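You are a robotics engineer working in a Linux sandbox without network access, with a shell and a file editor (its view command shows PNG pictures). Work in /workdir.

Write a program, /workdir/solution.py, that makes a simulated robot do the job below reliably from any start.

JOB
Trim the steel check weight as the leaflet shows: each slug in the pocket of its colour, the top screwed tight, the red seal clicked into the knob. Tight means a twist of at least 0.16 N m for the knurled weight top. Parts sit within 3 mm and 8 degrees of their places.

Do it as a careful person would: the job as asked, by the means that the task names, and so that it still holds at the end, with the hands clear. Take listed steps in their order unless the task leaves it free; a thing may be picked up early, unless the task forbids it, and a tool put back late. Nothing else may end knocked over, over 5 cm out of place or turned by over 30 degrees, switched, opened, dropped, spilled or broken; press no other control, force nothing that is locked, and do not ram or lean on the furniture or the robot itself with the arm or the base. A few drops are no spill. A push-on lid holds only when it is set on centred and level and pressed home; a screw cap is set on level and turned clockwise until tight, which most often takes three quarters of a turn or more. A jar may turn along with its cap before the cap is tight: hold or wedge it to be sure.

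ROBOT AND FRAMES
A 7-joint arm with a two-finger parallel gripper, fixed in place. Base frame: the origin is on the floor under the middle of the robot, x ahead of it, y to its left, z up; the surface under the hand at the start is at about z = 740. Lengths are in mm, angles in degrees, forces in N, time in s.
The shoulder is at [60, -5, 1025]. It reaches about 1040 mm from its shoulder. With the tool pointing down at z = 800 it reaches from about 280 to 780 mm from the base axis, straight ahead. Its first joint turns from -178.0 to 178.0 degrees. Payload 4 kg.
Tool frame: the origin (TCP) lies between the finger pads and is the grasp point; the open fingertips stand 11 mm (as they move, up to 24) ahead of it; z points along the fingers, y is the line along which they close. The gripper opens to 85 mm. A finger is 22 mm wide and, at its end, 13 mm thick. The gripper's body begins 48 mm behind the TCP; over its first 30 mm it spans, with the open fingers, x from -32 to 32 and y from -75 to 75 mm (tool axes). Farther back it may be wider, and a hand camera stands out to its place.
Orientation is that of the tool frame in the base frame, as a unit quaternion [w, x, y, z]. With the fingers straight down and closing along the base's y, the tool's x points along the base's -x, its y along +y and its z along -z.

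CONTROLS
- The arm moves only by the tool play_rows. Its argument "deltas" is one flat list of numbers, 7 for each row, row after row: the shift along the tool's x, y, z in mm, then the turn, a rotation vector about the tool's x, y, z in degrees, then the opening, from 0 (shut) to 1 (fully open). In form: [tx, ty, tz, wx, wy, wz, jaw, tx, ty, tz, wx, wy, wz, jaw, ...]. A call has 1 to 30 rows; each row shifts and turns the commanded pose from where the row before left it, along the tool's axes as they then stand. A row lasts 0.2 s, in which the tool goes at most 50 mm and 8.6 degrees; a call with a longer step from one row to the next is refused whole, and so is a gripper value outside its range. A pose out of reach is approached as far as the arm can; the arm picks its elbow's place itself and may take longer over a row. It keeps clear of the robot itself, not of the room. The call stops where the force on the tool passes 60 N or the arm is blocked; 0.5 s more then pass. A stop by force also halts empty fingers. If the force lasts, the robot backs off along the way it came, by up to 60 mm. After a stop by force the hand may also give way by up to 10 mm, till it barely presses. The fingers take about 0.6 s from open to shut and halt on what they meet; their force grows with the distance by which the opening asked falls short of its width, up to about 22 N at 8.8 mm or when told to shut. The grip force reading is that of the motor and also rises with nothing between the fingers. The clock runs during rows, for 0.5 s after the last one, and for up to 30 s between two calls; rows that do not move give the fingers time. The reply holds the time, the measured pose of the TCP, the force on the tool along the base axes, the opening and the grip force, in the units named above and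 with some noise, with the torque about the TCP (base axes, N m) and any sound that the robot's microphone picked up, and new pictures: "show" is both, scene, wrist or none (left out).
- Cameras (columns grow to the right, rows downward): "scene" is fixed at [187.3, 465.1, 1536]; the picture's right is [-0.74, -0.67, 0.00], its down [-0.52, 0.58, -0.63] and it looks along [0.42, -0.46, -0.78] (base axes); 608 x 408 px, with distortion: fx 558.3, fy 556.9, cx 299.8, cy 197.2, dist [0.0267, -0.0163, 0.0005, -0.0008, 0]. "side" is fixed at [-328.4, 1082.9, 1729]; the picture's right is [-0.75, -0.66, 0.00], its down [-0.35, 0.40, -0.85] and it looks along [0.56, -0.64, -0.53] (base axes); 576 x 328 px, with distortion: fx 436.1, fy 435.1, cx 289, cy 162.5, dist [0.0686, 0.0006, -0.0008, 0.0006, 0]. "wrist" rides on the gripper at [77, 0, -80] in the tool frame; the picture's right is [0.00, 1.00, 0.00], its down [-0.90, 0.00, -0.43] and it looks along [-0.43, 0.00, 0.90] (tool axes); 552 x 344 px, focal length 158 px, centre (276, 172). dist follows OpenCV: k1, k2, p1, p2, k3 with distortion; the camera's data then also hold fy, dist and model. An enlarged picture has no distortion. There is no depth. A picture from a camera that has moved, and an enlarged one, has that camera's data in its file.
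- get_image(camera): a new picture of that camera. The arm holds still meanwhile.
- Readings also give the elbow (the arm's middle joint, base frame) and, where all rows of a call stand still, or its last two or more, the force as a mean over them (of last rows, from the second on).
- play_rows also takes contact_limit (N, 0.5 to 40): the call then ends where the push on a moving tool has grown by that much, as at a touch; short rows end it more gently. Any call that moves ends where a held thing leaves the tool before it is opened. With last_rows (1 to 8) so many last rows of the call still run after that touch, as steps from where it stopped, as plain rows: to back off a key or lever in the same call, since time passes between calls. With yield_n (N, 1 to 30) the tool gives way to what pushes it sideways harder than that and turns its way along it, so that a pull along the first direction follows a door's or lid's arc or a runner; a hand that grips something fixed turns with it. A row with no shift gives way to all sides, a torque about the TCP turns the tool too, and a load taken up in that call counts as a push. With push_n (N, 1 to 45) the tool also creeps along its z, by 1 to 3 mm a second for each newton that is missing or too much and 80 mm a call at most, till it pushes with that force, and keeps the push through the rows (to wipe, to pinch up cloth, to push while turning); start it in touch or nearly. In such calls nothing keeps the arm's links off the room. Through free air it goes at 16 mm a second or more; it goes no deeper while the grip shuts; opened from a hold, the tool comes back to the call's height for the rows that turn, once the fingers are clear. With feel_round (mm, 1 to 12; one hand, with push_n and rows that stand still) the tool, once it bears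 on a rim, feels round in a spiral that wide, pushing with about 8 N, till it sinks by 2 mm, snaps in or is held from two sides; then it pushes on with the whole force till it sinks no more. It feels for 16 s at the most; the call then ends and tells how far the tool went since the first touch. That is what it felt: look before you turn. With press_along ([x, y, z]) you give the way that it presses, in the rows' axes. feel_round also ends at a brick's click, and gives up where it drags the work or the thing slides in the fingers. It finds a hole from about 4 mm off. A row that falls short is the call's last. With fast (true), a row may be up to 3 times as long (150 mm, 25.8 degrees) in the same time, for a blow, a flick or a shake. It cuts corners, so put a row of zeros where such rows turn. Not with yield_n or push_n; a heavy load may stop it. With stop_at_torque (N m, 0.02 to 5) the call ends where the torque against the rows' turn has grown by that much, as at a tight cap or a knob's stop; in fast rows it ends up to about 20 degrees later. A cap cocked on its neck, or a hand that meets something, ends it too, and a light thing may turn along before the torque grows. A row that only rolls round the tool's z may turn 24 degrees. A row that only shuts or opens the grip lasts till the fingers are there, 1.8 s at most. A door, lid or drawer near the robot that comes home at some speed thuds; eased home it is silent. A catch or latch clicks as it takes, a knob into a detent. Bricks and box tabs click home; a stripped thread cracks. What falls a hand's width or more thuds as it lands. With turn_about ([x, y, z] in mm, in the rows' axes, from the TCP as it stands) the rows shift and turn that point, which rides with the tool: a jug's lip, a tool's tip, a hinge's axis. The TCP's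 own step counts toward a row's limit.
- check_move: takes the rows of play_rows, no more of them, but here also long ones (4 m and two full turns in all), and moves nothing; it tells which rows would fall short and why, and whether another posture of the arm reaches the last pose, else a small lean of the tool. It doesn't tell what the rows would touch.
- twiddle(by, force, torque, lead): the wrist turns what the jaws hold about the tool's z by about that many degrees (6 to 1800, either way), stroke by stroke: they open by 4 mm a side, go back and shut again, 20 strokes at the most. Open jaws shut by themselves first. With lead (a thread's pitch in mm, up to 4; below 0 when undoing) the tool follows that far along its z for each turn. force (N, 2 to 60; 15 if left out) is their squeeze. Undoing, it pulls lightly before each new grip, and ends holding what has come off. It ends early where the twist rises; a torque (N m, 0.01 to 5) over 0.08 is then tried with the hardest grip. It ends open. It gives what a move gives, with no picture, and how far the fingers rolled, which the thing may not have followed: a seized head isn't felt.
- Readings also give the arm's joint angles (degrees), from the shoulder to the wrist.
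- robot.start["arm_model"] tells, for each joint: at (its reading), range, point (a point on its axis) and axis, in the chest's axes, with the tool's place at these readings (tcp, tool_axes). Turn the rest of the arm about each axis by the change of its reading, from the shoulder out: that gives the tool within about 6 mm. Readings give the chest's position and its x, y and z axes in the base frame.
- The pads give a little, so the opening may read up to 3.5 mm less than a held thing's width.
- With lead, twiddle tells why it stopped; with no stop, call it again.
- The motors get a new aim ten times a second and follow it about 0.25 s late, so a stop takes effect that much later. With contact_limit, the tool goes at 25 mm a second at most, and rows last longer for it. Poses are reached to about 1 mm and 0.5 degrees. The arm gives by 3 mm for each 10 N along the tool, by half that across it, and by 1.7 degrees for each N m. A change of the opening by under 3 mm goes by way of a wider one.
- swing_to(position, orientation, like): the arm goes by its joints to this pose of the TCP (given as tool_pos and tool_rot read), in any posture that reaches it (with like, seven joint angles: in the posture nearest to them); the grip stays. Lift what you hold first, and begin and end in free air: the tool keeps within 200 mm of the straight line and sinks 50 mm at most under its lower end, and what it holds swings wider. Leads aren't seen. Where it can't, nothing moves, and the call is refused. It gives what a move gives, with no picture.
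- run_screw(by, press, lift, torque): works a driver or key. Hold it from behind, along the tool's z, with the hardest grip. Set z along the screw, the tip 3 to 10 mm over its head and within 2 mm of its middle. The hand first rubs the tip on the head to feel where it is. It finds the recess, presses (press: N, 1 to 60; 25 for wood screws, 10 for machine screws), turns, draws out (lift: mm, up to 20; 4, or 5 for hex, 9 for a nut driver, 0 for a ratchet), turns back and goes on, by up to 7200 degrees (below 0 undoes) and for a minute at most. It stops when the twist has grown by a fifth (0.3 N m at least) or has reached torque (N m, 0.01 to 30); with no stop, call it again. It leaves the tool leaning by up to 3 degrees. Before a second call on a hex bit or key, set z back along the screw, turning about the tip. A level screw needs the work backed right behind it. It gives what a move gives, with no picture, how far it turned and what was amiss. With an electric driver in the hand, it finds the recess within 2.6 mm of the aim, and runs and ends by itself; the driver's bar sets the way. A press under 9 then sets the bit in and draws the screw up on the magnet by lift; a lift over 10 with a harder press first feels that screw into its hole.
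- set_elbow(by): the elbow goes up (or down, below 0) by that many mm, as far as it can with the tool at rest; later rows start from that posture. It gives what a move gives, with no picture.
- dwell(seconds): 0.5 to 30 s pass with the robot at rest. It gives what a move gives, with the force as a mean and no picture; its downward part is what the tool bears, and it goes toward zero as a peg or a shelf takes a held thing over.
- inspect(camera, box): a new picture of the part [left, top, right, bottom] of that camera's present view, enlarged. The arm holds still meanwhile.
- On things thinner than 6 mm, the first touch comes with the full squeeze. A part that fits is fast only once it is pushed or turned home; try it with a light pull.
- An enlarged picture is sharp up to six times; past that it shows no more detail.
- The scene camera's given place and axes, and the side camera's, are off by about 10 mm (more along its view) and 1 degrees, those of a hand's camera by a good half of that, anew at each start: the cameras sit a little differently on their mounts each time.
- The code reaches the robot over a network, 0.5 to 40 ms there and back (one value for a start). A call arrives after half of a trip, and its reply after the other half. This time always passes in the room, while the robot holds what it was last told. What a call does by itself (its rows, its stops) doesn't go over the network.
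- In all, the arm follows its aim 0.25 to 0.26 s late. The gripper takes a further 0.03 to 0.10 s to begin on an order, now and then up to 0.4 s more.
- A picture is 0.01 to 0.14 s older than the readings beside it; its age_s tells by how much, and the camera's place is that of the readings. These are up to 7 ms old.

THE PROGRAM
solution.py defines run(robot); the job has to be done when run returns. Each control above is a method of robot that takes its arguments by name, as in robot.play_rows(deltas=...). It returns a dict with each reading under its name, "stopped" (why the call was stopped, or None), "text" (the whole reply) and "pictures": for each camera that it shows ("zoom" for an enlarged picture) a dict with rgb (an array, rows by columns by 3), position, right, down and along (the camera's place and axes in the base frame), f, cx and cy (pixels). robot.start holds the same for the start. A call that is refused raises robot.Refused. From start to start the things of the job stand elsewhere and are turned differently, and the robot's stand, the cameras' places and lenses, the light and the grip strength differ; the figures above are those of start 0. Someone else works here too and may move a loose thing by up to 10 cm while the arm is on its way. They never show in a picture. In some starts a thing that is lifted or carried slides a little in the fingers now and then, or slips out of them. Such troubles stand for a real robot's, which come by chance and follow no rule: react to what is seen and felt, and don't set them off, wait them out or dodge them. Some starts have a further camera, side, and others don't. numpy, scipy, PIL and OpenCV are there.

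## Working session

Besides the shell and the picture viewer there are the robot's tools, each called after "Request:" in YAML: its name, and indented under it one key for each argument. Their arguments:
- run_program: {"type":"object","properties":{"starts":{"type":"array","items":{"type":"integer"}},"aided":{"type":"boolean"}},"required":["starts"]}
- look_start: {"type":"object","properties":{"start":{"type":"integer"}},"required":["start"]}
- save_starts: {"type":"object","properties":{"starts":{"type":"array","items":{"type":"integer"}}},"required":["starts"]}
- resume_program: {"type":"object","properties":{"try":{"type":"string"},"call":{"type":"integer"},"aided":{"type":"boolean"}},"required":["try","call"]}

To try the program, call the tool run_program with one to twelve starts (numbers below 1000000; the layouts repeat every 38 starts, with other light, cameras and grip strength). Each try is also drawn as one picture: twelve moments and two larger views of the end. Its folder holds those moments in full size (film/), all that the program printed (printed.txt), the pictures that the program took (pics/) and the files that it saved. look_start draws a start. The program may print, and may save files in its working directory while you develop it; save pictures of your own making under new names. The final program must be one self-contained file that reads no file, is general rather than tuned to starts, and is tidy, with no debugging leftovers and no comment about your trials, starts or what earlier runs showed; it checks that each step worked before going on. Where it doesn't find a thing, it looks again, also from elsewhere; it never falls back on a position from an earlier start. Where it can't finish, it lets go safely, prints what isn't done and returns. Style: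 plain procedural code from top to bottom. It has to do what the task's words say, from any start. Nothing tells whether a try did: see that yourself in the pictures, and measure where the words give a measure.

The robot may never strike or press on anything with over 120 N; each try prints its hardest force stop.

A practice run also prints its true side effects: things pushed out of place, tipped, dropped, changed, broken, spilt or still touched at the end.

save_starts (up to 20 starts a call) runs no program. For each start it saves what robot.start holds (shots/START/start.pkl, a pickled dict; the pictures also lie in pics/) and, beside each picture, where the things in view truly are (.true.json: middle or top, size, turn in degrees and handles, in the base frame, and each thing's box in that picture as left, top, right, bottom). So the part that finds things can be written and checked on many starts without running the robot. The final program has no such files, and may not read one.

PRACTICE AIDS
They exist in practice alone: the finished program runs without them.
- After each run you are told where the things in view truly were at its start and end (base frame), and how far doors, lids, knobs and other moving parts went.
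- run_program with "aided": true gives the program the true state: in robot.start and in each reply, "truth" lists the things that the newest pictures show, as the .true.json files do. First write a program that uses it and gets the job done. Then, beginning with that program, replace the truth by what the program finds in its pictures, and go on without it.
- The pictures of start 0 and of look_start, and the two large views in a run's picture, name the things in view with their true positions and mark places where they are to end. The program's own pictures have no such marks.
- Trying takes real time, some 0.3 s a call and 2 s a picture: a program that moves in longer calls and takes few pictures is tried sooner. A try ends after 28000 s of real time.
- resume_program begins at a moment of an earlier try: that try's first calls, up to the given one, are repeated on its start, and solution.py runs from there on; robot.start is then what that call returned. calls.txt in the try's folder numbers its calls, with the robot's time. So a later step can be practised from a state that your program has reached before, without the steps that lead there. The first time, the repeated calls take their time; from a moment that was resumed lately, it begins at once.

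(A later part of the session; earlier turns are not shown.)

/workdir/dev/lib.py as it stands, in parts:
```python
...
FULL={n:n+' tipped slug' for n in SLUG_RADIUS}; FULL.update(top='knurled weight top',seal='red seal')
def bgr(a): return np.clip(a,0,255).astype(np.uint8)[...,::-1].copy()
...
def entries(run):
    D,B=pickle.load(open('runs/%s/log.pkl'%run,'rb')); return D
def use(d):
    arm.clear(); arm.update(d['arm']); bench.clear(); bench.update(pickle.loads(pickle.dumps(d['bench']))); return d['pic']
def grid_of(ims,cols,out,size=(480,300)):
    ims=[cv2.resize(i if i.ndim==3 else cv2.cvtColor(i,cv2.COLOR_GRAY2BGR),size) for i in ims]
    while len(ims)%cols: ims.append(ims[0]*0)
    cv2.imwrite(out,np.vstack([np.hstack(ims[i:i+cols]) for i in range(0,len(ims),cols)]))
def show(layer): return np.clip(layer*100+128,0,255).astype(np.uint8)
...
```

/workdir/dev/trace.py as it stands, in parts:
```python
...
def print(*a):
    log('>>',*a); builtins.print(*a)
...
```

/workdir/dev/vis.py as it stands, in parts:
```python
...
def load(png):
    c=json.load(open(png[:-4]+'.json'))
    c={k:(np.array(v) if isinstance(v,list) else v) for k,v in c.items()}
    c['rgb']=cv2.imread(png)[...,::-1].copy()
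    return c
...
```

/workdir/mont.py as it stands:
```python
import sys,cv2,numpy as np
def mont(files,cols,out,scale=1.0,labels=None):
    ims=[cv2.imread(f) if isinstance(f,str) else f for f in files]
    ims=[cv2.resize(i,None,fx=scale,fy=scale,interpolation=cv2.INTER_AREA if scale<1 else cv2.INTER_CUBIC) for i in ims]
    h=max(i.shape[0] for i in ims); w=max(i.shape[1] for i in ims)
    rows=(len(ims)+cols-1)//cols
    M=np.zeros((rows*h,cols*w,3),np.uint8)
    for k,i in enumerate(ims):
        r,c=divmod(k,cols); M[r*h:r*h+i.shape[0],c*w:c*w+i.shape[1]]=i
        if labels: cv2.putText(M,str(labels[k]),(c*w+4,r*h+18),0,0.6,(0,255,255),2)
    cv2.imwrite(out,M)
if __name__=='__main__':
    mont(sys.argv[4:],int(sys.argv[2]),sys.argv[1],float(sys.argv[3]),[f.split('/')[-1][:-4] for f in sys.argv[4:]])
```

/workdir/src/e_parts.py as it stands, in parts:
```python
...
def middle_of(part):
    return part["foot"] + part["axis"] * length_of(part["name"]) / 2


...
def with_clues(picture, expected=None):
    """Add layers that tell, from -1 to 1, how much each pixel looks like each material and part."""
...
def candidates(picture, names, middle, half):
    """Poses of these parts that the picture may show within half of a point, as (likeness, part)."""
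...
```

```bash
cd /workdir && cut -c1-190 runs/020_start26/log.txt | grep -n -E ">>|picked|set down|approach None|see seal|stop" | tail -120
```

```text
291:[964.8 c646] >> Trying the seal again: no suitable grip on the seal was found
293:[972.3 c652]   see seal mid [611.7   1.2 748.5] ax [-0.0, 0.0, -1.0] q 0.74 err [-0.3 -0.8  0.5] tilt 180
294:[973.8 c654]   see seal mid [611.4   1.3 748.5] ax [-0.0, 0.0, -1.0] q 0.73 err [-0.6 -0.7  0.5] tilt 180
296:[980.2 c658] picked seal [611.3   1.2 801.1  15.    0. ] held [-0.5  0.   9.1] w 15.6 cpu 1.3
297:[980.2 c658]   approach None
298:[980.2 c659]    stop: row 7: the held thing left the tool; th None [611.3, 1.7, 806.5] [0.9, -0.9, -0.8] [-0.02, -0.01, 0.02]
299:[986.6 c660] >> Trying the seal again: the seal has left the fingers
301:[994.3 c672]   see seal mid [609.6   2.4 748.5] ax [0.0, 0.0, 1.0] q 0.80 err [-1.4  1.4  0.5] tilt 180
302:[999.8 c675]   see seal mid [610.4   0.7 748.5] ax [-0.0, 0.0, -1.0] q 0.72 err [-0.6 -0.3  0.5] tilt 180
303:[1003.0 c678]   see seal mid [610.6   0.8 748.5] ax [-0.0, 0.0, -1.0] q 0.72 err [-0.4 -0.2  0.5] tilt 180
305:[1010.3 c683] picked seal [610.5   1.3 801.9  -0.    0. ] held [-0.2  0.   9.7] w 15.3 cpu 2.4
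306:[1010.3 c683]   approach None
307:[1016.0 c686]    stop: row 16: the force on the tool changed b None [610.4, 0.4, 766.4] [0.6, 0.2, -1.1] [-0.01, 0.02, -0.01]
309:[1022.6 c688] set down [611.    0.9 811.8   0.   -0.2] cpu 3.0
310:[1024.7 c691]   see seal mid [610.2   0.3 748.5] ax [-0.0, 0.0, -1.0] q 0.71 err [ 0.2 -0.7  0.5] tilt 180
311:[1026.1 c693]   see seal mid [610.3   0.2 748.5] ax [-0.0, 0.0, -1.0] q 0.71 err [ 0.3 -0.8  0.5] tilt 180
313:[1032.5 c697] picked seal [610.4   0.3 801.4   0.    0. ] held [0.2 0.  9.5] w 15.6 cpu 1.1
314:[1032.5 c697]   approach None
315:[1038.1 c700]    stop: row 16: the force on the tool changed b None [610.3, 0.6, 766.4] [-0.4, -0.3, 0.0] [0.01, -0.02, 0.0]
317:[1044.8 c702] set down [610.4   0.4 811.3   0.3  -0.3] cpu 3.0
318:[1045.9 c704]   see seal mid [610.6  -0.1 748.5] ax [-0.0, 0.0, -1.0] q 0.71 err [ 0.6 -1.1  0.5] tilt 180
319:[1047.3 c706]   see seal mid [610.5  -0.  748.5] ax [-0.0, 0.0, -1.0] q 0.71 err [ 0.5 -1.   0.5] tilt 180
321:[1053.6 c710] picked seal [609.9   0.4 801.5   0.    0. ] held [-0.2  0.   9.9] w 15.6 cpu 1.2
322:[1053.6 c710]   approach None
323:[1059.2 c713]    stop: row 16: the force on the tool changed b None [612.1, 1.6, 767.0] [-0.1, -0.2, 0.7] [0.03, 0.03, 0.0]
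325:[1065.8 c715] set down [611.8   1.3 812.4  -0.2   0. ] cpu 2.9
326:[1067.0 c717]   see seal mid [611.9   0.7 748.5] ax [-0.0, 0.0, -1.0] q 0.71 err [-0.1 -0.3  0.5] tilt 180
327:[1068.5 c719]   see seal mid [611.9   0.7 748.5] ax [-0.0, 0.0, -1.0] q 0.72 err [-0.1 -0.3  0.5] tilt 180
329:[1074.9 c723] picked seal [612.3   0.9 801.2  -0.    0. ] held [-0.5  0.   9.6] w 15.8 cpu 1.2
330:[1074.9 c723]   approach None
331:[1080.5 c726]    stop: row 16: the force on the tool changed b None [611.5, 0.4, 766.7] [0.3, 0.0, 1.2] [0.02, 0.04, 0.03]
333:[1087.2 c728] set down [611.5   0.7 811.5   0.3  -0.2] cpu 2.9
334:[1088.3 c730]   see seal mid [610.8  -0.2 748.5] ax [-0.0, 0.0, -1.0] q 0.71 err [-0.2 -1.2  0.5] tilt 180
335:[1089.8 c732]   see seal mid [610.8  -0.1 748.5] ax [-0.0, 0.0, -1.0] q 0.71 err [-0.2 -1.1  0.5] tilt 180
337:[1096.0 c736] picked seal [610.5   0.1 802.    0.    0. ] held [ 0.2  0.  10.3] w 15.6 cpu 1.2
338:[1096.0 c736]   approach None
339:[1101.8 c739]    stop: row 16: the force on the tool changed b None [611.4, 1.8, 767.1] [0.4, -0.1, 1.0] [0.02, 0.01, -0.05]
341:[1108.4 c741] set down [610.9   1.6 812.7   0.5   0.1] cpu 3.1
342:[1109.6 c743]   see seal mid [611.5   0.8 748.5] ax [-0.0, 0.0, -1.0] q 0.71 err [-0.5 -1.2  0.5] tilt 180
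343:[1111.0 c745]   see seal mid [611.6   0.7 748.5] ax [-0.0, 0.0, -1.0] q 0.71 err [-0.4 -1.3  0.5] tilt 180
345:[1119.4 c751] picked seal [611.4   0.7 801.3   0.    0. ] held [ 0.2 -0.   9.7] w 15.4 cpu 1.3
346:[1119.4 c751]   approach None
347:[1125.1 c754]    stop: row 16: the force on the tool changed b None [611.2, 1.8, 766.8] [0.5, 0.2, 0.7] [0.0, 0.0, 0.0]
349:[1131.8 c756] set down [610.7   1.3 811.7  -0.1   0.3] cpu 3.0
350:[1131.8 c756] >> Trying the seal again: no suitable grip on the seal was found
352:[1139.3 c762]   see seal mid [611.6   1.2 748.5] ax [-0.0, 0.0, -1.0] q 0.74 err [-0.4 -0.8  0.5] tilt 180
353:[1140.8 c764]   see seal mid [611.5   0.7 748.5] ax [-0.0, 0.0, -1.0] q 0.74 err [-0.5 -1.3  0.5] tilt 180
355:[1147.3 c768] picked seal [611.7   0.9 801.   15.    0. ] held [-1.1  0.   9.8] w 15.7 cpu 1.4
356:[1147.3 c768]   approach None
357:[1153.0 c771]    stop: row 16: the force on the tool changed b None [612.1, 1.1, 766.8] [-0.5, 0.0, 0.8] [0.04, -0.01, 0.0]
359:[1159.8 c773] set down [611.7   1.4 812.    0.5   0.2] cpu 2.9
360:[1161.0 c775]   see seal mid [611.2   0.2 748.5] ax [-0.0, 0.0, -1.0] q 0.72 err [ 0.2 -0.8  0.5] tilt 180
361:[1163.3 c778]   see seal mid [611.5   0.4 748.5] ax [-0.0, 0.0, -1.0] q 0.71 err [ 0.5 -0.6  0.5] tilt 180
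363:[1170.8 c783] picked seal [610.8   0.3 801.6   0.    0. ] held [0.2 0.  9.2] w 15.5 cpu 1.1
364:[1170.8 c783]   approach None
365:[1176.3 c786]    stop: row 16: the force on the tool changed b None [612.3, 1.6, 765.8] [-0.2, -0.1, -0.1] [-0.02, 0.01, 0.0]
367:[1183.2 c788] set down [611.9   2.2 811.   -0.    0.2] cpu 2.9
368:[1184.3 c790]   see seal mid [612.6   1.2 748.5] ax [-0.0, 0.0, -1.0] q 0.73 err [-0.4 -0.8  0.5] tilt 180
369:[1185.7 c792]   see seal mid [613.    0.9 748.5] ax [-0.0, 0.0, -1.0] q 0.71 err [-0.  -1.1  0.5] tilt 180
371:[1192.2 c796] picked seal [612.2   0.4 801.5   0.    0. ] held [0.4 0.  9.6] w 15.6 cpu 1.1
372:[1192.2 c796]   approach None
373:[1197.7 c799]    stop: row 16: the force on the tool changed b None [611.6, 1.1, 766.5] [0.6, 0.1, 0.8] [0.0, 0.01, 0.0]
375:[1204.4 c801] set down [610.8   0.9 811.3   0.    0.2] cpu 2.8
376:[1205.5 c803]   see seal mid [611.9   0.4 748.5] ax [-0.0, 0.0, -1.0] q 0.72 err [-0.1 -0.6  0.5] tilt 180
377:[1207.0 c805]   see seal mid [611.9   0.4 748.5] ax [-0.0, 0.0, -1.0] q 0.72 err [-0.1 -0.6  0.5] tilt 180
379:[1213.4 c809] picked seal [612.1   0.8 801.9  -0.    0. ] held [0.  0.  9.9] w 15.8 cpu 1.1
380:[1213.4 c809]   approach None
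381:[1219.0 c812]    stop: row 15: the force on the tool changed b None [611.3, 0.6, 766.9] [0.3, -0.6, 1.4] [-0.01, 0.01, -0.01]
383:[1225.7 c814] set down [611.2   1.  812.    0.    0.3] cpu 2.9
384:[1226.8 c816]   see seal mid [611.5  -0.  748.5] ax [-0.0, 0.0, -1.0] q 0.71 err [ 0.5 -1.   0.5] tilt 180
385:[1228.2 c818]   see seal mid [611.2   0.4 748.5] ax [-0.0, 0.0, -1.0] q 0.72 err [ 0.2 -0.6  0.5] tilt 180
387:[1235.6 c823] picked seal [611.6   0.3 801.5   0.    0. ] held [-0.3  0.   8.8] w 15.5 cpu 1.1
388:[1235.6 c823]   approach None
389:[1241.1 c826]    stop: row 16: the force on the tool changed b None [610.9, 1.0, 765.8] [0.3, -0.9, -0.3] [-0.01, 0.01, 0.0]
391:[1248.0 c828] set down [610.5   0.8 811.    0.5   0.3] cpu 2.8
392:[1249.1 c830]   see seal mid [610.4   0.4 748.5] ax [-0.0, 0.0, -1.0] q 0.72 err [-0.6 -0.6  0.5] tilt 180
393:[1250.5 c832]   see seal mid [610.8   0.3 748.5] ax [-0.0, 0.0, -1.0] q 0.72 err [-0.2 -0.7  0.5] tilt 180
395:[1256.7 c836] picked seal [610.3   0.6 801.8  -0.    0. ] held [-0.6 -0.   9.6] w 15.9 cpu 1.1
396:[1256.7 c836]   approach None
397:[1262.2 c839]    stop: row 16: the force on the tool changed b None [611.9, 1.8, 766.3] [0.7, 0.3, 0.9] [0.03, 0.0, 0.0]
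399:[1269.1 c841] set down [611.6   1.8 811.   -0.1   0.3] cpu 2.8
400:[1269.1 c841] >> Trying the seal again: no suitable grip on the seal was found
402:[1276.6 c847]   see seal mid [611.5   0.9 748.5] ax [-0.0, 0.0, -1.0] q 0.74 err [ 0.5 -1.1  0.5] tilt 180
403:[1278.0 c849]   see seal mid [611.5   0.9 748.5] ax [-0.0, 0.0, -1.0] q 0.75 err [ 0.5 -1.1  0.5] tilt 180
405:[1284.3 c853] picked seal [611.4   0.5 801.6  15.    0. ] held [ 0.   0.  10.3] w 15.5 cpu 1.3
406:[1284.3 c853]   approach None
407:[1289.9 c856]    stop: row 16: the force on the tool changed b None [610.4, 0.5, 767.2] [-0.2, 0.4, 0.9] [-0.01, -0.01, 0.0]
409:[1296.8 c858] set down [610.1   0.6 813.    0.3   0.2] cpu 2.8
410:[1297.9 c860]   see seal mid [610.5  -0.1 748.5] ax [-0.0, 0.0, -1.0] q 0.73 err [-0.5 -1.1  0.5] tilt 180
411:[1299.3 c862]   see seal mid [610.8  -0.2 748.5] ax [-0.0, 0.0, -1.0] q 0.73 err [-0.2 -1.2  0.5] tilt 180
413:[1305.7 c866] picked seal [610.7  -0.5 800.7  -0.    0. ] held [-0.5 -0.   9.9] w 15.6 cpu 1.1
414:[1305.7 c866]   approach None
415:[1311.2 c869]    stop: row 16: the force on the tool changed b None [612.2, -2.3, 767.0] [0.0, -0.6, 0.6] [-0.01, 0.01, -0.01]
417:[1318.0 c871] set down [612.2  -2.1 812.5  -0.2   0.2] cpu 2.8
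418:[1319.2 c873]   see seal mid [612.1  -2.9 748.5] ax [-0.0, 0.0, -1.0] q 0.72 err [ 0.1 -0.9  0.5] tilt 180
419:[1320.6 c875]   see seal mid [611.8  -3.1 748.5] ax [-0.0, 0.0, -1.0] q 0.72 err [-0.2 -1.1  0.5] tilt 180
421:[1327.8 c880] picked seal [611.7  -3.4 801.3   0.    0. ] held [-0.1 -0.   9.7] w 15.5 cpu 1.1
422:[1327.8 c880]   approach None
423:[1333.3 c883]    stop: row 16: the force on the tool changed b None [611.7, -2.4, 766.7] [0.6, 0.0, 0.5] [0.03, -0.02, -0.01]
425:[1340.0 c885] set down [611.1  -2.5 812.3  -0.2   0.2] cpu 2.8
426:[1341.1 c887]   see seal mid [611.6  -3.2 748.5] ax [-0.0, 0.0, -1.0] q 0.72 err [-0.4 -1.2  0.5] tilt 180
427:[1342.6 c889]   see seal mid [611.7  -3.  748.5] ax [-0.0, 0.0, -1.0] q 0.72 err [-0.3 -1.   0.5] tilt 180
429:[1349.7 c894] picked seal [611.8  -3.4 801.6   0.    0. ] held [ 1.2 -0.   8.7] w 15.6 cpu 1.0
430:[1349.7 c894]   approach None
431:[1355.0 c897]    stop: row 16: the force on the tool changed b None [611.1, -3.0, 765.7] [-0.8, 0.0, 0.9] [0.02, -0.02, 0.01]
433:[1361.8 c899] set down [610.9  -3.  809.9  -0.2   0.1] cpu 2.7
434:[1363.0 c901]   see seal mid [611.9  -3.6 748.5] ax [-0.0, 0.0, -1.0] q 0.72 err [-0.1 -0.6  0.5] tilt 180
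435:[1364.3 c903]   see seal mid [611.9  -3.6 748.5] ax [-0.0, 0.0, -1.0] q 0.72 err [-0.1 -0.6  0.5] tilt 180
437:[1370.8 c907] picked seal [611.8  -3.9 801.6  -0.    0. ] held [ 0.7 -0.   8.8] w 15.6 cpu 1.0
438:[1370.8 c907]   approach None
439:[1370.8 c908]    stop: row 6: the held thing left the tool; th None [609.4, -3.2, 805.0] [-0.6, 0.0, -0.4] [-0.01, -0.02, -0.02]
440:[1377.0 c909] >> Trying the seal again: the seal has left the fingers
442:[1384.7 c921]   see seal mid [643.5  -6.8 748. ] ax [0.98, -0.19, 0.0] q 0.77 err [-0.5  0.2  1. ] tilt 55
443:[1390.2 c924]   see seal mid [649.2  -7.9 748.5] ax [0.0, 0.0, 1.0] q 0.78 err [ 5.2 -0.9  1.5] tilt 55
444:[1393.6 c927]   see seal mid [648.8  -7.6 748.5] ax [0.0, 0.0, 1.0] q 0.86 err [ 4.8 -0.6  1.5] tilt 55
446:[1400.0 c931] picked seal [648.8  -7.  807.9   0.    0. ] held [-0.8 -0.  32.7] w 15.7 cpu 2.3
448:[1400.0 c932]    stop: row 10: the held thing left the tool; t None [569.9, 72.1, 895.9] [0.6, 1.7, 3.0] [-0.22, -0.01, -0.01]
449:[1405.1 c933] >> Trying the seal again: the seal has left the fingers
450:[1406.4 c934] >> Stopped: the seal could not be fitted
451:[1406.4 c934] >> Not done: seal
```

```bash
cd /workdir && cat > t.py <<'E'
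exec(open('dev/lib.py').read())
D=entries('020_start25')
ims=[]
for d in D:
    if d['calls'] in (88,90,114,184,254):
        p=use(d); print(d['calls'],d['arm']['pose'], d['truth'].get(FULL['blue']))
        im=bgr(p['rgb']); ims.append(im)
        q=with_clues(p,d['expected'])
        ims.append(show(q['blue','wall']))
        for s,part in candidates(q,['blue','yellow','seal'],np.array([243,432,747.]),70)[:6]: print('   %.2f'%s,part['name'],middle_of(part),part['axis'])
grid_of(ims,4,'v/a.png')
E
python3 t.py; grep -c "left the fingers" runs/020_start*/log.txt; grep -c "picked" runs/020_start*/log.txt
```

```text
88 [204.74 439.68 798.96  -5.74  50.  ] {'name': 'blue tipped slug', 'centre': [258.0, 433.0, 747.0], 'size': [13.0, 13.0, 28.0], 'yaw': -95.0, 'tilt': 90, 'foot_top_z': [738.0, 756.0]}
   0.72 blue [257.46 433.47 746.42] [-0.99  0.11  0.  ]
   0.65 yellow [254.62 434.6  753.92] [0. 0. 1.]
   0.57 yellow [259.93 433.71 745.42] [ 0.98 -0.17  0.  ]
   0.51 blue [254.97 434.2  753.92] [0. 0. 1.]
90 [205.12 439.14 798.96  -6.1   50.  ] {'name': 'blue tipped slug', 'centre': [258.0, 433.0, 747.0], 'size': [13.0, 13.0, 28.0], 'yaw': -95.0, 'tilt': 90, 'foot_top_z': [738.0, 756.0]}
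   0.73 blue [257.44 433.7  746.42] [ 0.99 -0.11  0.  ]
   0.67 yellow [255.06 434.39 753.92] [0. 0. 1.]
   0.59 yellow [259.79 434.04 745.42] [ 0.99 -0.16  0.  ]
   0.53 blue [254.93 434.21 753.92] [0. 0. 1.]
114 [251.17 427.85 811.76 149.91   0.  ] {'name': 'blue tipped slug', 'centre': [243.0, 432.0, 747.0], 'size': [13.0, 13.0, 28.0], 'yaw': -117.0, 'tilt': 90, 'foot_top_z': [737.0, 756.0]}
   0.71 yellow [242.55 431.97 753.92] [0. 0. 1.]
   0.57 blue [243.   432.24 746.42] [-0.88  0.48  0.  ]
   0.57 yellow [245.26 431.57 745.42] [ 0.85 -0.53  0.  ]
   0.48 blue [239.95 433.61 753.92] [0. 0. 1.]
184 [248.8  430.31 811.31 150.68   0.  ] {'name': 'blue tipped slug', 'centre': [243.0, 432.0, 747.0], 'size': [13.0, 13.0, 28.0], 'yaw': -117.0, 'tilt': 90, 'foot_top_z': [737.0, 756.0]}
   0.73 yellow [242.32 432.11 753.92] [0. 0. 1.]
   0.56 yellow [245.47 431.42 745.42] [-0.85  0.53  0.  ]
   0.56 blue [243.24 432.1  746.42] [-0.88  0.48  0.  ]
   0.53 blue [241.62 432.68 753.92] [0. 0. 1.]
254 [247.86 430.08 812.21 151.82   0.  ] {'name': 'blue tipped slug', 'centre': [243.0, 432.0, 747.0], 'size': [13.0, 13.0, 28.0], 'yaw': -117.0, 'tilt': 90, 'foot_top_z': [737.0, 756.0]}
   0.71 yellow [240.59 432.15 753.92] [0. 0. 1.]
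   0.57 yellow [245.43 431.12 745.42] [-0.86  0.51  0.  ]
   0.56 blue [242.77 432.   746.42] [-0.88  0.48  0.  ]
   0.53 blue [240.52 432.81 753.92] [0. 0. 1.]
runs/020_start14/log.txt:0
runs/020_start15/log.txt:0
runs/020_start16/log.txt:0
runs/020_start17/log.txt:0
runs/020_start18/log.txt:0
runs/020_start19/log.txt:0
runs/020_start2/log.txt:2
runs/020_start25/log.txt:1
runs/020_start26/log.txt:5
runs/020_start7/log.txt:1
runs/020_start14/log.txt:6
runs/020_start15/log.txt:6
runs/020_start16/log.txt:6
runs/020_start17/log.txt:6
runs/020_start18/log.txt:6
runs/020_start19/log.txt:0
runs/020_start2/log.txt:10
runs/020_start25/log.txt:3
runs/020_start26/log.txt:49
runs/020_start7/log.txt:7
```

View /workdir/v/a.png

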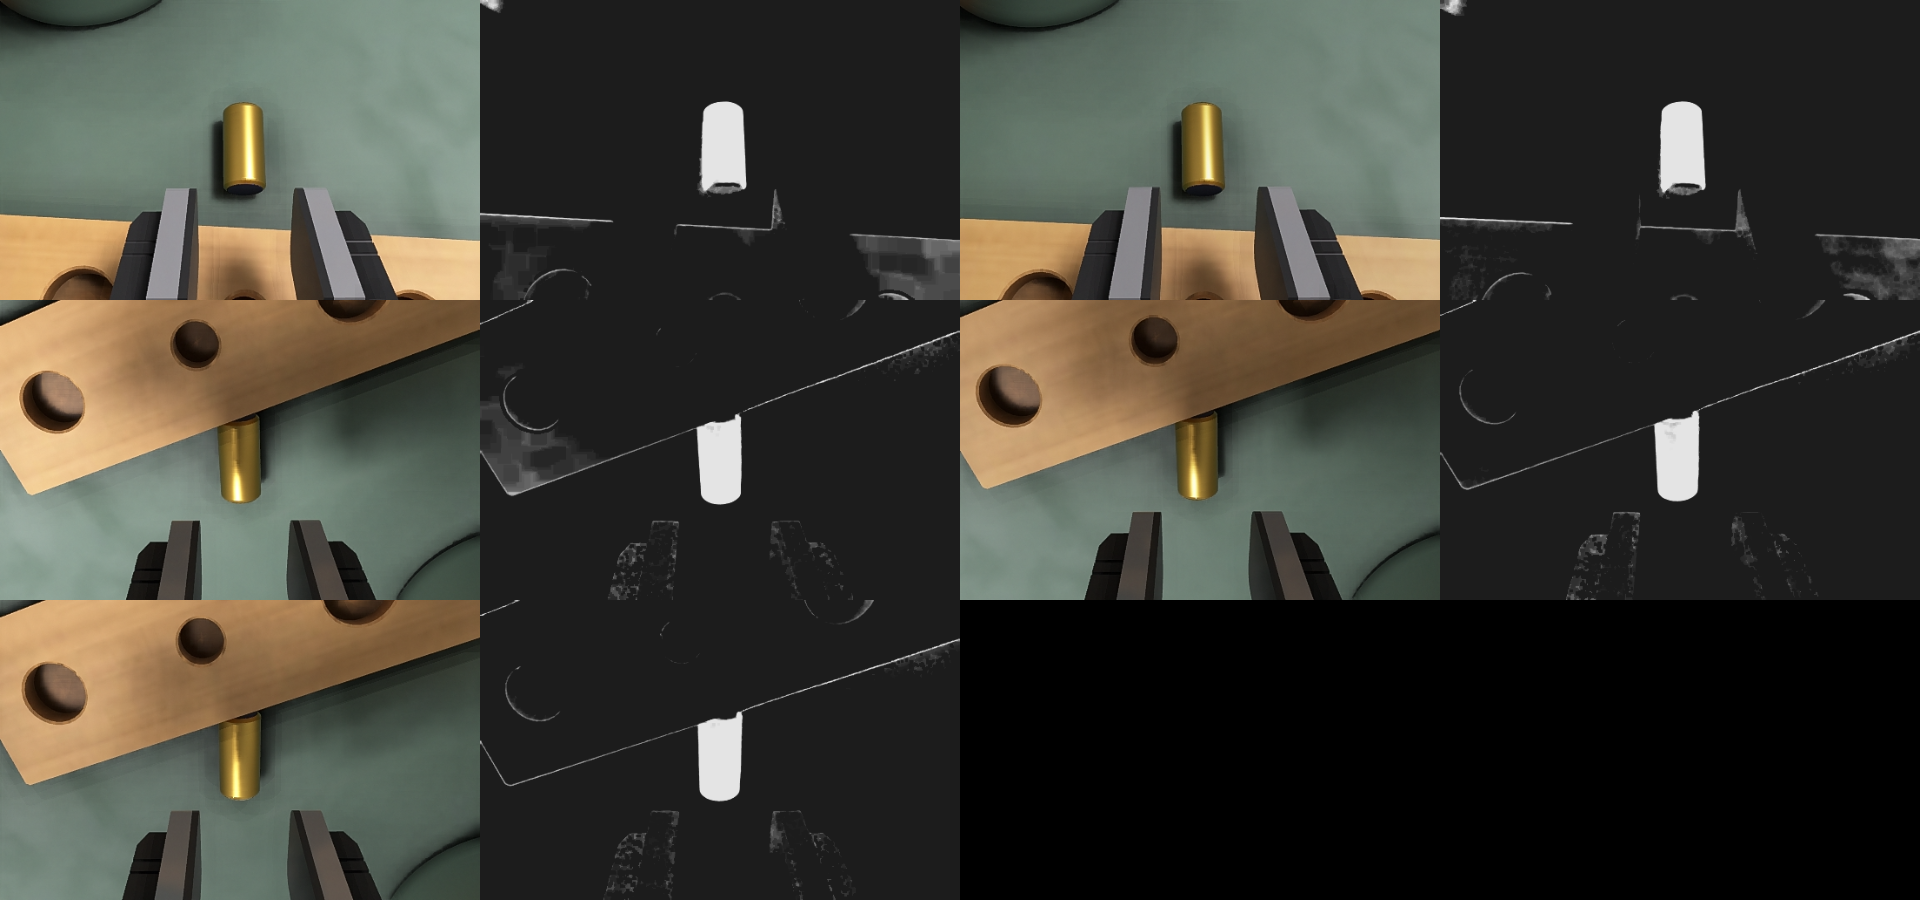

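```bash
cd /workdir && cut -c1-170 runs/020_start2/log.txt | sed -n 40,150p
```

```text
[168.5 c111]   see yellow mid [607.7 372.9 753.7] ax [0.0, 0.0, 1.0] q 0.68 err [-0.3  0.9 -0.3] tilt 0
[175.4 c114]   see yellow mid [607.6 373.2 753.7] ax [0.0, 0.0, 1.0] q 0.77 err [-0.4  1.2 -0.3] tilt 0
[182.9 c117]   see yellow mid [607.7 372.9 753.7] ax [0.0, 0.0, 1.0] q 0.69 err [-0.3  0.9 -0.3] tilt 0
[192.1 c120]   see yellow mid [607.7 373.1 753.7] ax [0.0, 0.0, 1.0] q 0.81 err [-0.3  1.1 -0.3] tilt 0
[198.7 c123]   see yellow mid [607.7 372.8 753.7] ax [0.0, 0.0, 1.0] q 0.70 err [-0.3  0.8 -0.3] tilt 0
[208.5 c126]   see yellow mid [607.8 372.9 753.7] ax [0.0, 0.0, 1.0] q 0.81 err [-0.2  0.9 -0.3] tilt 0
[215.2 c129]   see yellow mid [607.7 372.8 753.7] ax [0.0, 0.0, 1.0] q 0.71 err [-0.3  0.8 -0.3] tilt 0
[225.0 c132]   see yellow mid [607.8 372.9 753.7] ax [0.0, 0.0, 1.0] q 0.81 err [-0.2  0.9 -0.3] tilt 0
[231.4 c135]   see yellow mid [607.4 372.8 753.7] ax [0.0, 0.0, 1.0] q 0.68 err [-0.6  0.8 -0.3] tilt 0
[241.1 c138]   see yellow mid [607.7 372.7 753.7] ax [0.0, 0.0, 1.0] q 0.79 err [-0.3  0.7 -0.3] tilt 0
[247.5 c141]   see yellow mid [607.5 372.7 753.7] ax [0.0, 0.0, 1.0] q 0.71 err [-0.5  0.7 -0.3] tilt 0
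[256.3 c144]   see yellow mid [607.8 372.7 753.7] ax [0.0, 0.0, 1.0] q 0.81 err [-0.2  0.7 -0.3] tilt 0
[256.3 c144] >> Trying the yellow slug again: the yellow slug did not show steadily at one place
[260.1 c147]   proud yellow None
[265.0 c150]   see yellow mid [607.5 372.9 753.7] ax [0.0, 0.0, 1.0] q 0.69 err [-0.5  0.9 -0.3] tilt 0
[274.1 c153]   see yellow mid [607.5 373.  753.7] ax [0.0, 0.0, 1.0] q 0.80 err [-0.5  1.  -0.3] tilt 0
[280.4 c156]   see yellow mid [607.6 372.8 753.7] ax [0.0, 0.0, 1.0] q 0.69 err [-0.4  0.8 -0.3] tilt 0
[290.2 c159]   see yellow mid [607.9 372.8 753.7] ax [0.0, 0.0, 1.0] q 0.80 err [-0.1  0.8 -0.3] tilt 0
[296.9 c162]   see yellow mid [607.7 372.6 753.7] ax [0.0, 0.0, 1.0] q 0.71 err [-0.3  0.6 -0.3] tilt 0
[305.6 c165]   see yellow mid [607.7 373.  753.7] ax [0.0, 0.0, 1.0] q 0.81 err [-0.3  1.  -0.3] tilt 0
[311.9 c168]   see yellow mid [607.8 372.8 753.7] ax [0.0, 0.0, 1.0] q 0.72 err [-0.2  0.8 -0.3] tilt 0
[321.5 c171]   see yellow mid [607.7 372.9 753.7] ax [0.0, 0.0, 1.0] q 0.80 err [-0.3  0.9 -0.3] tilt 0
[328.1 c174]   see yellow mid [607.8 373.  753.7] ax [0.0, 0.0, 1.0] q 0.71 err [-0.2  1.  -0.3] tilt 0
[337.7 c177]   see yellow mid [607.7 373.2 753.7] ax [0.0, 0.0, 1.0] q 0.80 err [-0.3  1.2 -0.3] tilt 0
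[344.0 c180]   see yellow mid [607.6 373.1 753.7] ax [0.0, 0.0, 1.0] q 0.68 err [-0.4  1.1 -0.3] tilt 0
[352.8 c183]   see yellow mid [607.8 372.8 753.7] ax [0.0, 0.0, 1.0] q 0.80 err [-0.2  0.8 -0.3] tilt 0
[352.8 c183] >> Trying the yellow slug again: the yellow slug did not show steadily at one place
[356.7 c186]   proud yellow None
[361.5 c189]   see yellow mid [607.8 373.  753.7] ax [0.0, 0.0, 1.0] q 0.69 err [-0.2  1.  -0.3] tilt 0
[371.0 c192]   see yellow mid [607.7 372.7 753.7] ax [0.0, 0.0, 1.0] q 0.80 err [-0.3  0.7 -0.3] tilt 0
[377.4 c195]   see yellow mid [607.6 372.8 753.7] ax [0.0, 0.0, 1.0] q 0.71 err [-0.4  0.8 -0.3] tilt 0
[387.1 c198]   see yellow mid [607.7 373.  753.7] ax [0.0, 0.0, 1.0] q 0.80 err [-0.3  1.  -0.3] tilt 0
[393.4 c201]   see yellow mid [607.6 372.8 753.7] ax [0.0, 0.0, 1.0] q 0.70 err [-0.4  0.8 -0.3] tilt 0
[402.4 c204]   see yellow mid [608.1 372.7 753.7] ax [0.0, 0.0, 1.0] q 0.80 err [ 0.1  0.7 -0.3] tilt 0
[409.1 c207]   see yellow mid [607.8 372.7 753.7] ax [0.0, 0.0, 1.0] q 0.63 err [-0.2  0.7 -0.3] tilt 0
[418.8 c210]   see yellow mid [607.7 373.1 753.7] ax [0.0, 0.0, 1.0] q 0.80 err [-0.3  1.1 -0.3] tilt 0
[425.2 c213]   see yellow mid [607.5 372.8 753.7] ax [0.0, 0.0, 1.0] q 0.70 err [-0.5  0.8 -0.3] tilt 0
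[434.7 c216]   see yellow mid [607.7 372.6 753.7] ax [0.0, 0.0, 1.0] q 0.81 err [-0.3  0.6 -0.3] tilt 0
[441.0 c219]   see yellow mid [607.8 372.7 753.7] ax [0.0, 0.0, 1.0] q 0.69 err [-0.2  0.7 -0.3] tilt 0
[450.8 c222]   see yellow mid [607.9 372.9 753.7] ax [0.0, 0.0, 1.0] q 0.80 err [-0.1  0.9 -0.3] tilt 0
[450.8 c222] >> Trying the yellow slug again: the yellow slug did not show steadily at one place
[454.7 c225]   proud yellow None
[459.6 c228]   see yellow mid [607.8 372.9 753.7] ax [0.0, 0.0, 1.0] q 0.70 err [-0.2  0.9 -0.3] tilt 0
[469.3 c231]   see yellow mid [607.6 372.6 753.7] ax [0.0, 0.0, 1.0] q 0.80 err [-0.4  0.6 -0.3] tilt 0
[475.5 c234]   see yellow mid [607.8 372.8 753.7] ax [0.0, 0.0, 1.0] q 0.70 err [-0.2  0.8 -0.3] tilt 0
[484.2 c237]   see yellow mid [607.6 372.9 753.7] ax [0.0, 0.0, 1.0] q 0.80 err [-0.4  0.9 -0.3] tilt 0
[490.5 c240]   see yellow mid [607.9 372.9 753.7] ax [0.0, 0.0, 1.0] q 0.70 err [-0.1  0.9 -0.3] tilt 0
[500.0 c243]   see yellow mid [607.8 372.8 753.7] ax [0.0, 0.0, 1.0] q 0.81 err [-0.2  0.8 -0.3] tilt 0
[506.5 c246]   see yellow mid [607.8 372.9 753.7] ax [0.0, 0.0, 1.0] q 0.70 err [-0.2  0.9 -0.3] tilt 0
[515.2 c249]   see yellow mid [607.5 372.9 753.7] ax [0.0, 0.0, 1.0] q 0.81 err [-0.5  0.9 -0.3] tilt 0
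[521.5 c252]   see yellow mid [607.6 372.7 753.7] ax [0.0, 0.0, 1.0] q 0.69 err [-0.4  0.7 -0.3] tilt 0
[531.0 c255]   see yellow mid [607.9 372.7 753.7] ax [0.0, 0.0, 1.0] q 0.81 err [-0.1  0.7 -0.3] tilt 0
[537.8 c258]   see yellow mid [607.8 372.8 753.7] ax [0.0, 0.0, 1.0] q 0.69 err [-0.2  0.8 -0.3] tilt 0
[547.4 c261]   see yellow mid [607.7 372.9 753.7] ax [0.0, 0.0, 1.0] q 0.80 err [-0.3  0.9 -0.3] tilt 0
[547.4 c261] >> Trying the yellow slug again: the yellow slug did not show steadily at one place
[551.2 c264]   proud yellow None
[555.9 c267]   see yellow mid [607.8 372.9 753.7] ax [0.0, 0.0, 1.0] q 0.68 err [-0.2  0.9 -0.3] tilt 0
[564.8 c270]   see yellow mid [607.7 373.1 753.7] ax [0.0, 0.0, 1.0] q 0.81 err [-0.3  1.1 -0.3] tilt 0
[571.1 c273]   see yellow mid [607.6 372.6 753.7] ax [0.0, 0.0, 1.0] q 0.70 err [-0.4  0.6 -0.3] tilt 0
[580.6 c276]   see yellow mid [607.9 372.5 753.7] ax [0.0, 0.0, 1.0] q 0.81 err [-0.1  0.5 -0.3] tilt 0
[587.0 c279]   see yellow mid [607.8 372.7 753.7] ax [0.0, 0.0, 1.0] q 0.69 err [-0.2  0.7 -0.3] tilt 0
[596.5 c282]   see yellow mid [607.6 372.7 753.7] ax [0.0, 0.0, 1.0] q 0.81 err [-0.4  0.7 -0.3] tilt 0
[602.7 c285]   see yellow mid [607.9 372.9 753.7] ax [0.0, 0.0, 1.0] q 0.70 err [-0.1  0.9 -0.3] tilt 0
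[611.5 c288]   see yellow mid [607.7 372.7 753.7] ax [0.0, 0.0, 1.0] q 0.80 err [-0.3  0.7 -0.3] tilt 0
[613.6 c290]   see yellow mid [608.  372.7 753.7] ax [0.0, 0.0, 1.0] q 0.80 err [-0.   0.7 -0.3] tilt 0
[618.0 c292]   feel False [-0.1 -0.8 -1. ]
[620.7 c294] picked yellow [607.9 378.4 816.3  90.    0. ] held [-4.1  0.  42. ] w 11.3 cpu 26.4
[620.7 c294]   approach [138.3  -0.2  16. ]
[627.6 c297]   hold [-4.1  0.  42. ] -0.2 yellow mid [725.9 157.  879. ] ax [0.0, -0.0, 1.0] q 0.00 err [-0.1  0.  -1. ] tilt 1
[627.6 c298]   mouth [0.16, -0.04, 0.0]
[627.6 c298]   approach [138.3  -0.2  16. ]
[633.3 c301]   feel False [ 0.4 -0.4 -0.4] foot [  0.6  -0.5 -16.4]
[641.3 c306]   proud yellow -0.5
[644.9 c309]   see top mid [735.5 -20.7 767.7] ax [0.0, 0.0, 1.0] q 0.89 err [-0.5  0.3 -0.3] tilt 0
[647.4 c312]   see top mid [735.6 -20.7 767.7] ax [0.0, 0.0, 1.0] q 0.89 err [-0.4  0.3 -0.3] tilt 0
[653.3 c316]   feel False [-0.5 -1.4  0.4]
[656.0 c318] picked top [735.4 -20.8 840.3  15.    0. ] held [ 1.6 -0.  66.2] w 35.9 cpu 1.4
[656.0 c318]   approach [16.9 -0.4  7. ]
[662.1 c321]   hold [ 1.6 -0.  65.9] -0.4 top mid [616.7 169.5 892.5] ax [0.01, -0.0, 1.0] q 0.00 err [-0.3  0.5  0.5] tilt 0
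[662.1 c321]   mouth [0.0, 0.0, 0.0]
[662.1 c321]   approach [16.9 -0.4  7. ]
[665.0 c324]    stop: row 6: the force on the tool changed by None [683.7, 189.7, 895.3] [0.2, -0.1, -5.1] [-0.11, -0.02, 0.02]
[666.8 c324]   feel True [ 0.5 -0.2  3.7] foot [ 0.1 -0.2 -6.3]
[671.5 c329]   proud top 4.979361587994198
[681.3 c334]   feel False [-0.1  0.2 -0. ]
[743.6 c359]    stop: row 23: the torque grew by the amount a None [684.4, 190.5, 890.5] [1.1, -0.4, 0.7] [0.03, -0.01, -0.27]
[784.5 c395]   twist 0.323 [684.4 190.5 890.5 -58.3  -0. ]
[793.2 c402]    stop: row 6: the force on the tool changed by None [683.7, 190.3, 904.0] [-1.0, 0.1, -0.2] [0.0, 0.0, -0.02]
[794.9 c402]   feel True [-0.7  0.   7.9]
[796.2 c403]   press 4 0.3 
[796.2 c403] >> The top was screwed on by 3.0 turns, to 0.32 N m.
[800.5 c406]   see seal mid [769.2 412.3 748.2] ax [0.0, 0.0, 1.0] q 0.89 err [-0.8  0.3  0.2] tilt 0
[802.0 c408]   see seal mid [769.5 412.2 748.2] ax [0.0, 0.0, 1.0] q 0.89 err [-0.5  0.2  0.2] tilt 0
[805.8 c410]   feel False [ 0.4 -0.3 -0.5]
[808.5 c412] picked seal [763.4 408.3 806.7  30.   20. ] held [-4.3 -0.  31.7] w 15.8 cpu 1.5
[808.5 c412]   approach [16.9 19.9  4. ]
[808.5 c413]    stop: row 11: the held thing left the tool; t None [697.5, 303.3, 882.5] [2.2, -0.4, 0.8] [0.02, 0.16, 0.04]
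[813.3 c414] >> Trying the seal again: the seal has left the fingers
[817.3 c418]   proud seal None
[820.1 c426]   see seal mid [767.9 395.1 747.7] ax [0.88, 0.48, 0.0] q 0.82 err [-1.1  0.1 -0.3] tilt 91
[829.0 c429]   see seal mid [768.1 395.4 747.7] ax [0.89, 0.46, 0.0] q 0.85 err [-0.9  0.4 -0.3] tilt 91
[832.2 c432]   see seal mid [770.  395.9 748.2] ax [0.0, 0.0, 1.0] q 0.63 err [1.  0.9 0.2] tilt 91
[836.3 c435]   see seal mid [768.2 395.2 747.7] ax [0.89, 0.46, 0.0] q 0.90 err [-0.8  0.2 -0.3] tilt 91
[840.4 c438]   see seal mid [768.4 395.  747.7] ax [0.89, 0.45, 0.0] q 0.84 err [-0.6  0.  -0.3] tilt 91
[843.8 c441]   see seal mid [768.  395.1 747.7] ax [0.89, 0.45, 0.0] q 0.86 err [-1.   0.1 -0.3] tilt 91
[847.4 c444]   see seal mid [768.1 395.2 747.7] ax [0.89, 0.45, 0.0] q 0.84 err [-0.9  0.2 -0.3] tilt 91
[850.7 c447]   see seal mid [768.2 395.5 747.7] ax [0.89, 0.45, 0.0] q 0.85 err [-0.8  0.5 -0.3] tilt 91
[852.5 c449]   see seal mid [768.2 395.2 747.7] ax [0.89, 0.46, 0.0] q 0.84 err [-0.8  0.2 -0.3] tilt 91
[854.1 c451]   see seal mid [768.2 395.2 747.7] ax [0.89, 0.45, 0.0] q 0.86 err [-0.8  0.2 -0.3] tilt 91
[857.6 c454]   see seal mid [768.3 395.2 747.7] ax [0.89, 0.46, 0.0] q 0.85 err [-0.7  0.2 -0.3] tilt 91
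[860.9 c457]   see seal mid [768.1 395.4 747.7] ax [0.89, 0.45, 0.0] q 0.85 err [-0.9  0.4 -0.3] tilt 91
```

```bash
cd /workdir && cut -c1-170 runs/020_start26/log.txt | sed -n 1,130p | grep -v -E "mouth|approach \[|cpu [0-9.]*$|feel False" | tail -75; python3 - <<'E'
import pickle,glob,numpy as np
for s in (19,):
    f=glob.glob('shots/%d/start.pkl'%s)
    print(f)
    if f:
        d=pickle.load(open(f[0],'rb')); print(d['tool_pos'],d['tool_rot'],d['joint angles'],d['pictures']['scene']['position'],d['pictures']['scene']['along'])
E
```

```text
[ 47.6 c40]   see top mid [ 592.  -127.1  768. ] ax [0.0, 0.0, 1.0] q 0.94 err [ 0.  -0.1 -0. ] tilt 0
[ 47.6 c40]   see green mid [601.1  17.8 754. ] ax [0.0, 0.0, 1.0] q 0.91 err [ 0.1 -1.2 -0. ] tilt 0
[ 47.6 c40]   see red mid [582.1 233.2 754. ] ax [0.0, 0.0, 1.0] q 0.89 err [ 0.1  0.2 -0. ] tilt 0
[ 47.6 c40]   see yellow mid [470.4 152.7 754. ] ax [0.0, 0.0, 1.0] q 0.86 err [-0.6 -0.3 -0. ] tilt 0
[ 47.6 c40]   see seal mid [690.1  20.7 748.5] ax [0.0, 0.0, 1.0] q 0.85 err [ 0.1 -0.3  0.5] tilt 0
[ 60.7 c43]   see red mid [582.  232.6 754. ] ax [0.0, 0.0, 1.0] q 1.07 err [-0.  -0.4 -0. ] tilt 0
[ 62.8 c45]   see red mid [581.9 232.3 754. ] ax [0.0, 0.0, 1.0] q 1.07 err [-0.1 -0.7 -0. ] tilt 0
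[ 77.7 c53]   hold [-0.   0.  42.2] -0.5 red mid [531.3 134.  876.3] ax [-0.01, -0.0, 1.0] q 0.00 err [-0.7  0.  -0.7] tilt 0
[ 89.9 c62]   proud red -0.5
[ 93.7 c65]   see green mid [600.5  18.5 754. ] ax [0.0, 0.0, 1.0] q 1.01 err [-0.5 -0.5 -0. ] tilt 0
[ 99.3 c75]   see top mid [ 592.1 -126.6  768. ] ax [0.0, 0.0, 1.0] q 0.93 err [ 0.1  0.4 -0. ] tilt 0
[ 99.3 c75]   see yellow mid [470.7 152.9 754. ] ax [0.0, 0.0, 1.0] q 0.87 err [-0.3 -0.1 -0. ] tilt 0
[ 99.3 c75]   see seal mid [690.2  21.  748.5] ax [0.0, 0.0, 1.0] q 0.86 err [0.2 0.  0.5] tilt 0
[ 99.3 c75]   see green mid [503.9  -1.9 754. ] ax [0.0, 0.0, 1.0] q 0.86 err [-0.1 -0.9 -0. ] tilt 0
[108.7 c78]   see green mid [503.6  -1.7 754. ] ax [0.0, 0.0, 1.0] q 0.99 err [-0.4 -0.7 -0. ] tilt 0
[110.3 c80]   see green mid [503.4  -1.7 754. ] ax [0.0, 0.0, 1.0] q 0.99 err [-0.6 -0.7 -0. ] tilt 0
[122.9 c87]   hold [-0.  -0.  41.7] -0.0 green mid [503.8 108.6 877.9] ax [-0.0, -0.0, 1.0] q 0.00 err [-0.2 -0.4 -0.1] tilt 1
[135.2 c96]   proud green 0.0
[138.0 c104]   see top mid [ 592.  -126.8  768. ] ax [0.0, 0.0, 1.0] q 0.94 err [ 0.   0.2 -0. ] tilt 0
[138.0 c104]   see seal mid [690.3  21.1 748.5] ax [0.0, 0.0, 1.0] q 0.86 err [0.3 0.1 0.5] tilt 0
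[138.0 c104]   see yellow mid [470.7 152.8 754. ] ax [0.0, 0.0, 1.0] q 0.85 err [-0.3 -0.2 -0. ] tilt 0
[145.6 c112]   see seal mid [690.4  20.6 748.5] ax [0.0, 0.0, 1.0] q 0.87 err [ 0.4 -0.4  0.5] tilt 0
[145.6 c112]   see yellow mid [471.5 151.4 754. ] ax [0.0, 0.0, 1.0] q 0.86 err [ 0.5 -1.6 -0. ] tilt 0
[145.6 c112]   see top mid [ 591.8 -126.9  768. ] ax [0.0, 0.0, 1.0] q 0.76 err [-0.2  0.1 -0. ] tilt 0
[155.0 c120]   see top mid [ 592.3 -127.3  768. ] ax [0.0, 0.0, 1.0] q 0.94 err [ 0.3 -0.3 -0. ] tilt 0
[155.0 c120]   see yellow mid [471.  152.8 754. ] ax [0.0, 0.0, 1.0] q 0.85 err [ 0.  -0.2 -0. ] tilt 0
[155.0 c120]   see seal mid [690.4  20.5 748.5] ax [0.0, 0.0, 1.0] q 0.85 err [ 0.4 -0.5  0.5] tilt 0
[155.0 c120]   see blue mid [653.7 132.2 754. ] ax [0.0, 0.0, 1.0] q 0.80 err [-0.3 -0.8 -0. ] tilt 0
[165.5 c123]   see blue mid [653.6 132.2 754. ] ax [0.0, 0.0, 1.0] q 0.99 err [-0.4 -0.8 -0. ] tilt 0
[167.6 c125]   see blue mid [653.6 132.3 754. ] ax [0.0, 0.0, 1.0] q 1.00 err [-0.4 -0.7 -0. ] tilt 0
[182.0 c134]   hold [ 5.  -0.  43.3] -10.4 blue mid [548.7 177.3 876.4] ax [-0.0, 0.01, 1.0] q 0.00 err [-0.3  0.3 -0.6] tilt 0
[194.6 c144]   proud blue -1.5
[198.1 c147]   see yellow mid [471.5 152.  754. ] ax [0.0, 0.0, 1.0] q 0.91 err [ 0.5 -1.  -0. ] tilt 0
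[199.6 c149]   see yellow mid [471.  152.3 754. ] ax [0.0, 0.0, 1.0] q 0.92 err [-0.  -0.7 -0. ] tilt 0
[211.8 c158]   hold [-1.5 -0.  42.4] 0.0 yellow mid [503.2 131.9 877.1] ax [0.0, 0.0, 1.0] q 0.00 err [-0.8 -0.1  0.1] tilt 0
[226.4 c172]   proud yellow 0.5
[230.3 c175]   see top mid [ 592.2 -127.5  768. ] ax [0.0, 0.0, 1.0] q 0.89 err [ 0.2 -0.5 -0. ] tilt 0
[231.9 c177]   see top mid [ 592.3 -127.7  768. ] ax [0.0, 0.0, 1.0] q 0.89 err [ 0.3 -0.7 -0. ] tilt 0
[244.6 c184]   hold [ 0.4  0.  64.7] -0.0 top mid [517.2 122.  892.6] ax [-0.0, 0.0, 1.0] q 0.00 err [0.2 0.  0.6] tilt 0
[255.4 c192]   proud top 4.196846772493678
[322.6 c219]    stop: row 23: the torque grew by the amount a None [585.1, 139.8, 888.6] [-0.2, 0.4, 0.5] [-0.04, 0.09, -0.24]
[371.9 c263]   twist 0.437 [585.1 139.8 888.6 -60.7   0.3]
[380.5 c269]    stop: row 5: the force on the tool changed by None [585.2, 138.9, 904.0] [0.1, -0.6, 0.6] [0.03, 0.0, -0.02]
[382.1 c269]   feel True [ 0.3 -0.4  7.6]
[383.4 c270]   press 4 0.0 
[383.4 c270] >> The top was screwed on by 3.0 turns, to 0.44 N m.
[387.4 c273]   see seal mid [690.8  20.6 748.5] ax [0.0, 0.0, 1.0] q 0.78 err [ 0.8 -0.4  0.5] tilt 0
[388.8 c275]   see seal mid [690.7  20.9 748.5] ax [0.0, 0.0, 1.0] q 0.78 err [ 0.7 -0.1  0.5] tilt 0
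[395.1 c280]    stop: row 9: the held thing left the tool; th None [637.6, 51.4, 884.9] [-0.6, 1.1, 0.9] [-0.06, 0.01, 0.0]
[400.2 c281] >> Trying the seal again: the seal has left the fingers
[404.2 c285]   proud seal None
[407.1 c293]   see seal mid [692.   58.4 748.5] ax [0.0, 0.0, 1.0] q 0.78 err [-3.   0.4  0.5] tilt 180
[412.6 c296]   see seal mid [694.2  57.5 748.5] ax [-0.0, 0.0, -1.0] q 0.76 err [-0.8 -0.5  0.5] tilt 180
[416.1 c299]   see seal mid [694.5  57.6 748.5] ax [-0.0, 0.0, -1.0] q 0.76 err [-0.5 -0.4  0.5] tilt 180
[423.2 c304]   approach None
[429.6 c307]    stop: row 16: the force on the tool changed b None [609.5, 9.7, 766.0] [0.1, -0.1, 1.0] [0.01, -0.02, 0.0]
[433.4 c307]   feel True [0.  0.4 6. ] foot [  26.  -129.6 -123. ]
[437.6 c311]   see seal mid [611.4   9.2 748.5] ax [-0.0, 0.0, -1.0] q 0.71 err [ 0.4 -0.8  0.5] tilt 180
[439.0 c313]   see seal mid [611.5   9.1 748.5] ax [-0.0, 0.0, -1.0] q 0.71 err [ 0.5 -0.9  0.5] tilt 180
[446.5 c318]   approach None
[452.1 c321]    stop: row 16: the force on the tool changed b None [610.6, 5.4, 766.1] [-0.3, 0.3, 0.3] [0.02, 0.01, 0.0]
[455.7 c321]   feel True [-0.2  0.1  6.1] foot [  25.8 -133.9 -122.9]
[459.8 c325]   see seal mid [611.1   4.7 748.5] ax [-0.0, 0.0, -1.0] q 0.69 err [ 0.1 -0.3  0.5] tilt 180
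[461.2 c327]   see seal mid [611.    4.6 748.5] ax [-0.0, 0.0, -1.0] q 0.69 err [ 0.  -0.4  0.5] tilt 180
[467.7 c331]   approach None
[473.2 c334]    stop: row 16: the force on the tool changed b None [610.4, 5.2, 765.9] [-0.6, -0.1, 0.6] [0.01, -0.03, -0.01]
[477.0 c334]   feel True [ 0.3 -0.1  5.8] foot [  26.3 -134.1 -123.2]
[481.0 c338]   see seal mid [610.7   4.4 748.5] ax [-0.0, 0.0, -1.0] q 0.70 err [-0.3 -0.6  0.5] tilt 180
[482.5 c340]   see seal mid [610.5   4.4 748.5] ax [-0.0, 0.0, -1.0] q 0.70 err [-0.5 -0.6  0.5] tilt 180
[489.7 c345]   approach None
[495.4 c348]    stop: row 16: the force on the tool changed b None [610.9, 5.6, 764.8] [-0.3, 0.5, 0.9] [0.03, 0.0, -0.02]
[499.2 c348]   feel True [-0.6  0.3  5.8] foot [  25.4 -133.7 -123.2]
[504.1 c353]   see seal mid [610.2   4.9 748.5] ax [-0.0, 0.0, -1.0] q 0.70 err [ 0.2 -1.1  0.5] tilt 180
[505.6 c355]   see seal mid [610.4   4.8 748.5] ax [-0.0, 0.0, -1.0] q 0.70 err [ 0.4 -1.2  0.5] tilt 180
[513.2 c360]   approach None
['shots/19/start.pkl']
[384.9, 263.1, 1079.6] [0.0, 0.0, 1.0, 0.0] [27.9, 15.5, -14.8, 82.7, 3.9, 82.3, 137.3] [ 789.5  265.6 1404.7] [-0.7204  0.33   -0.6101]
```

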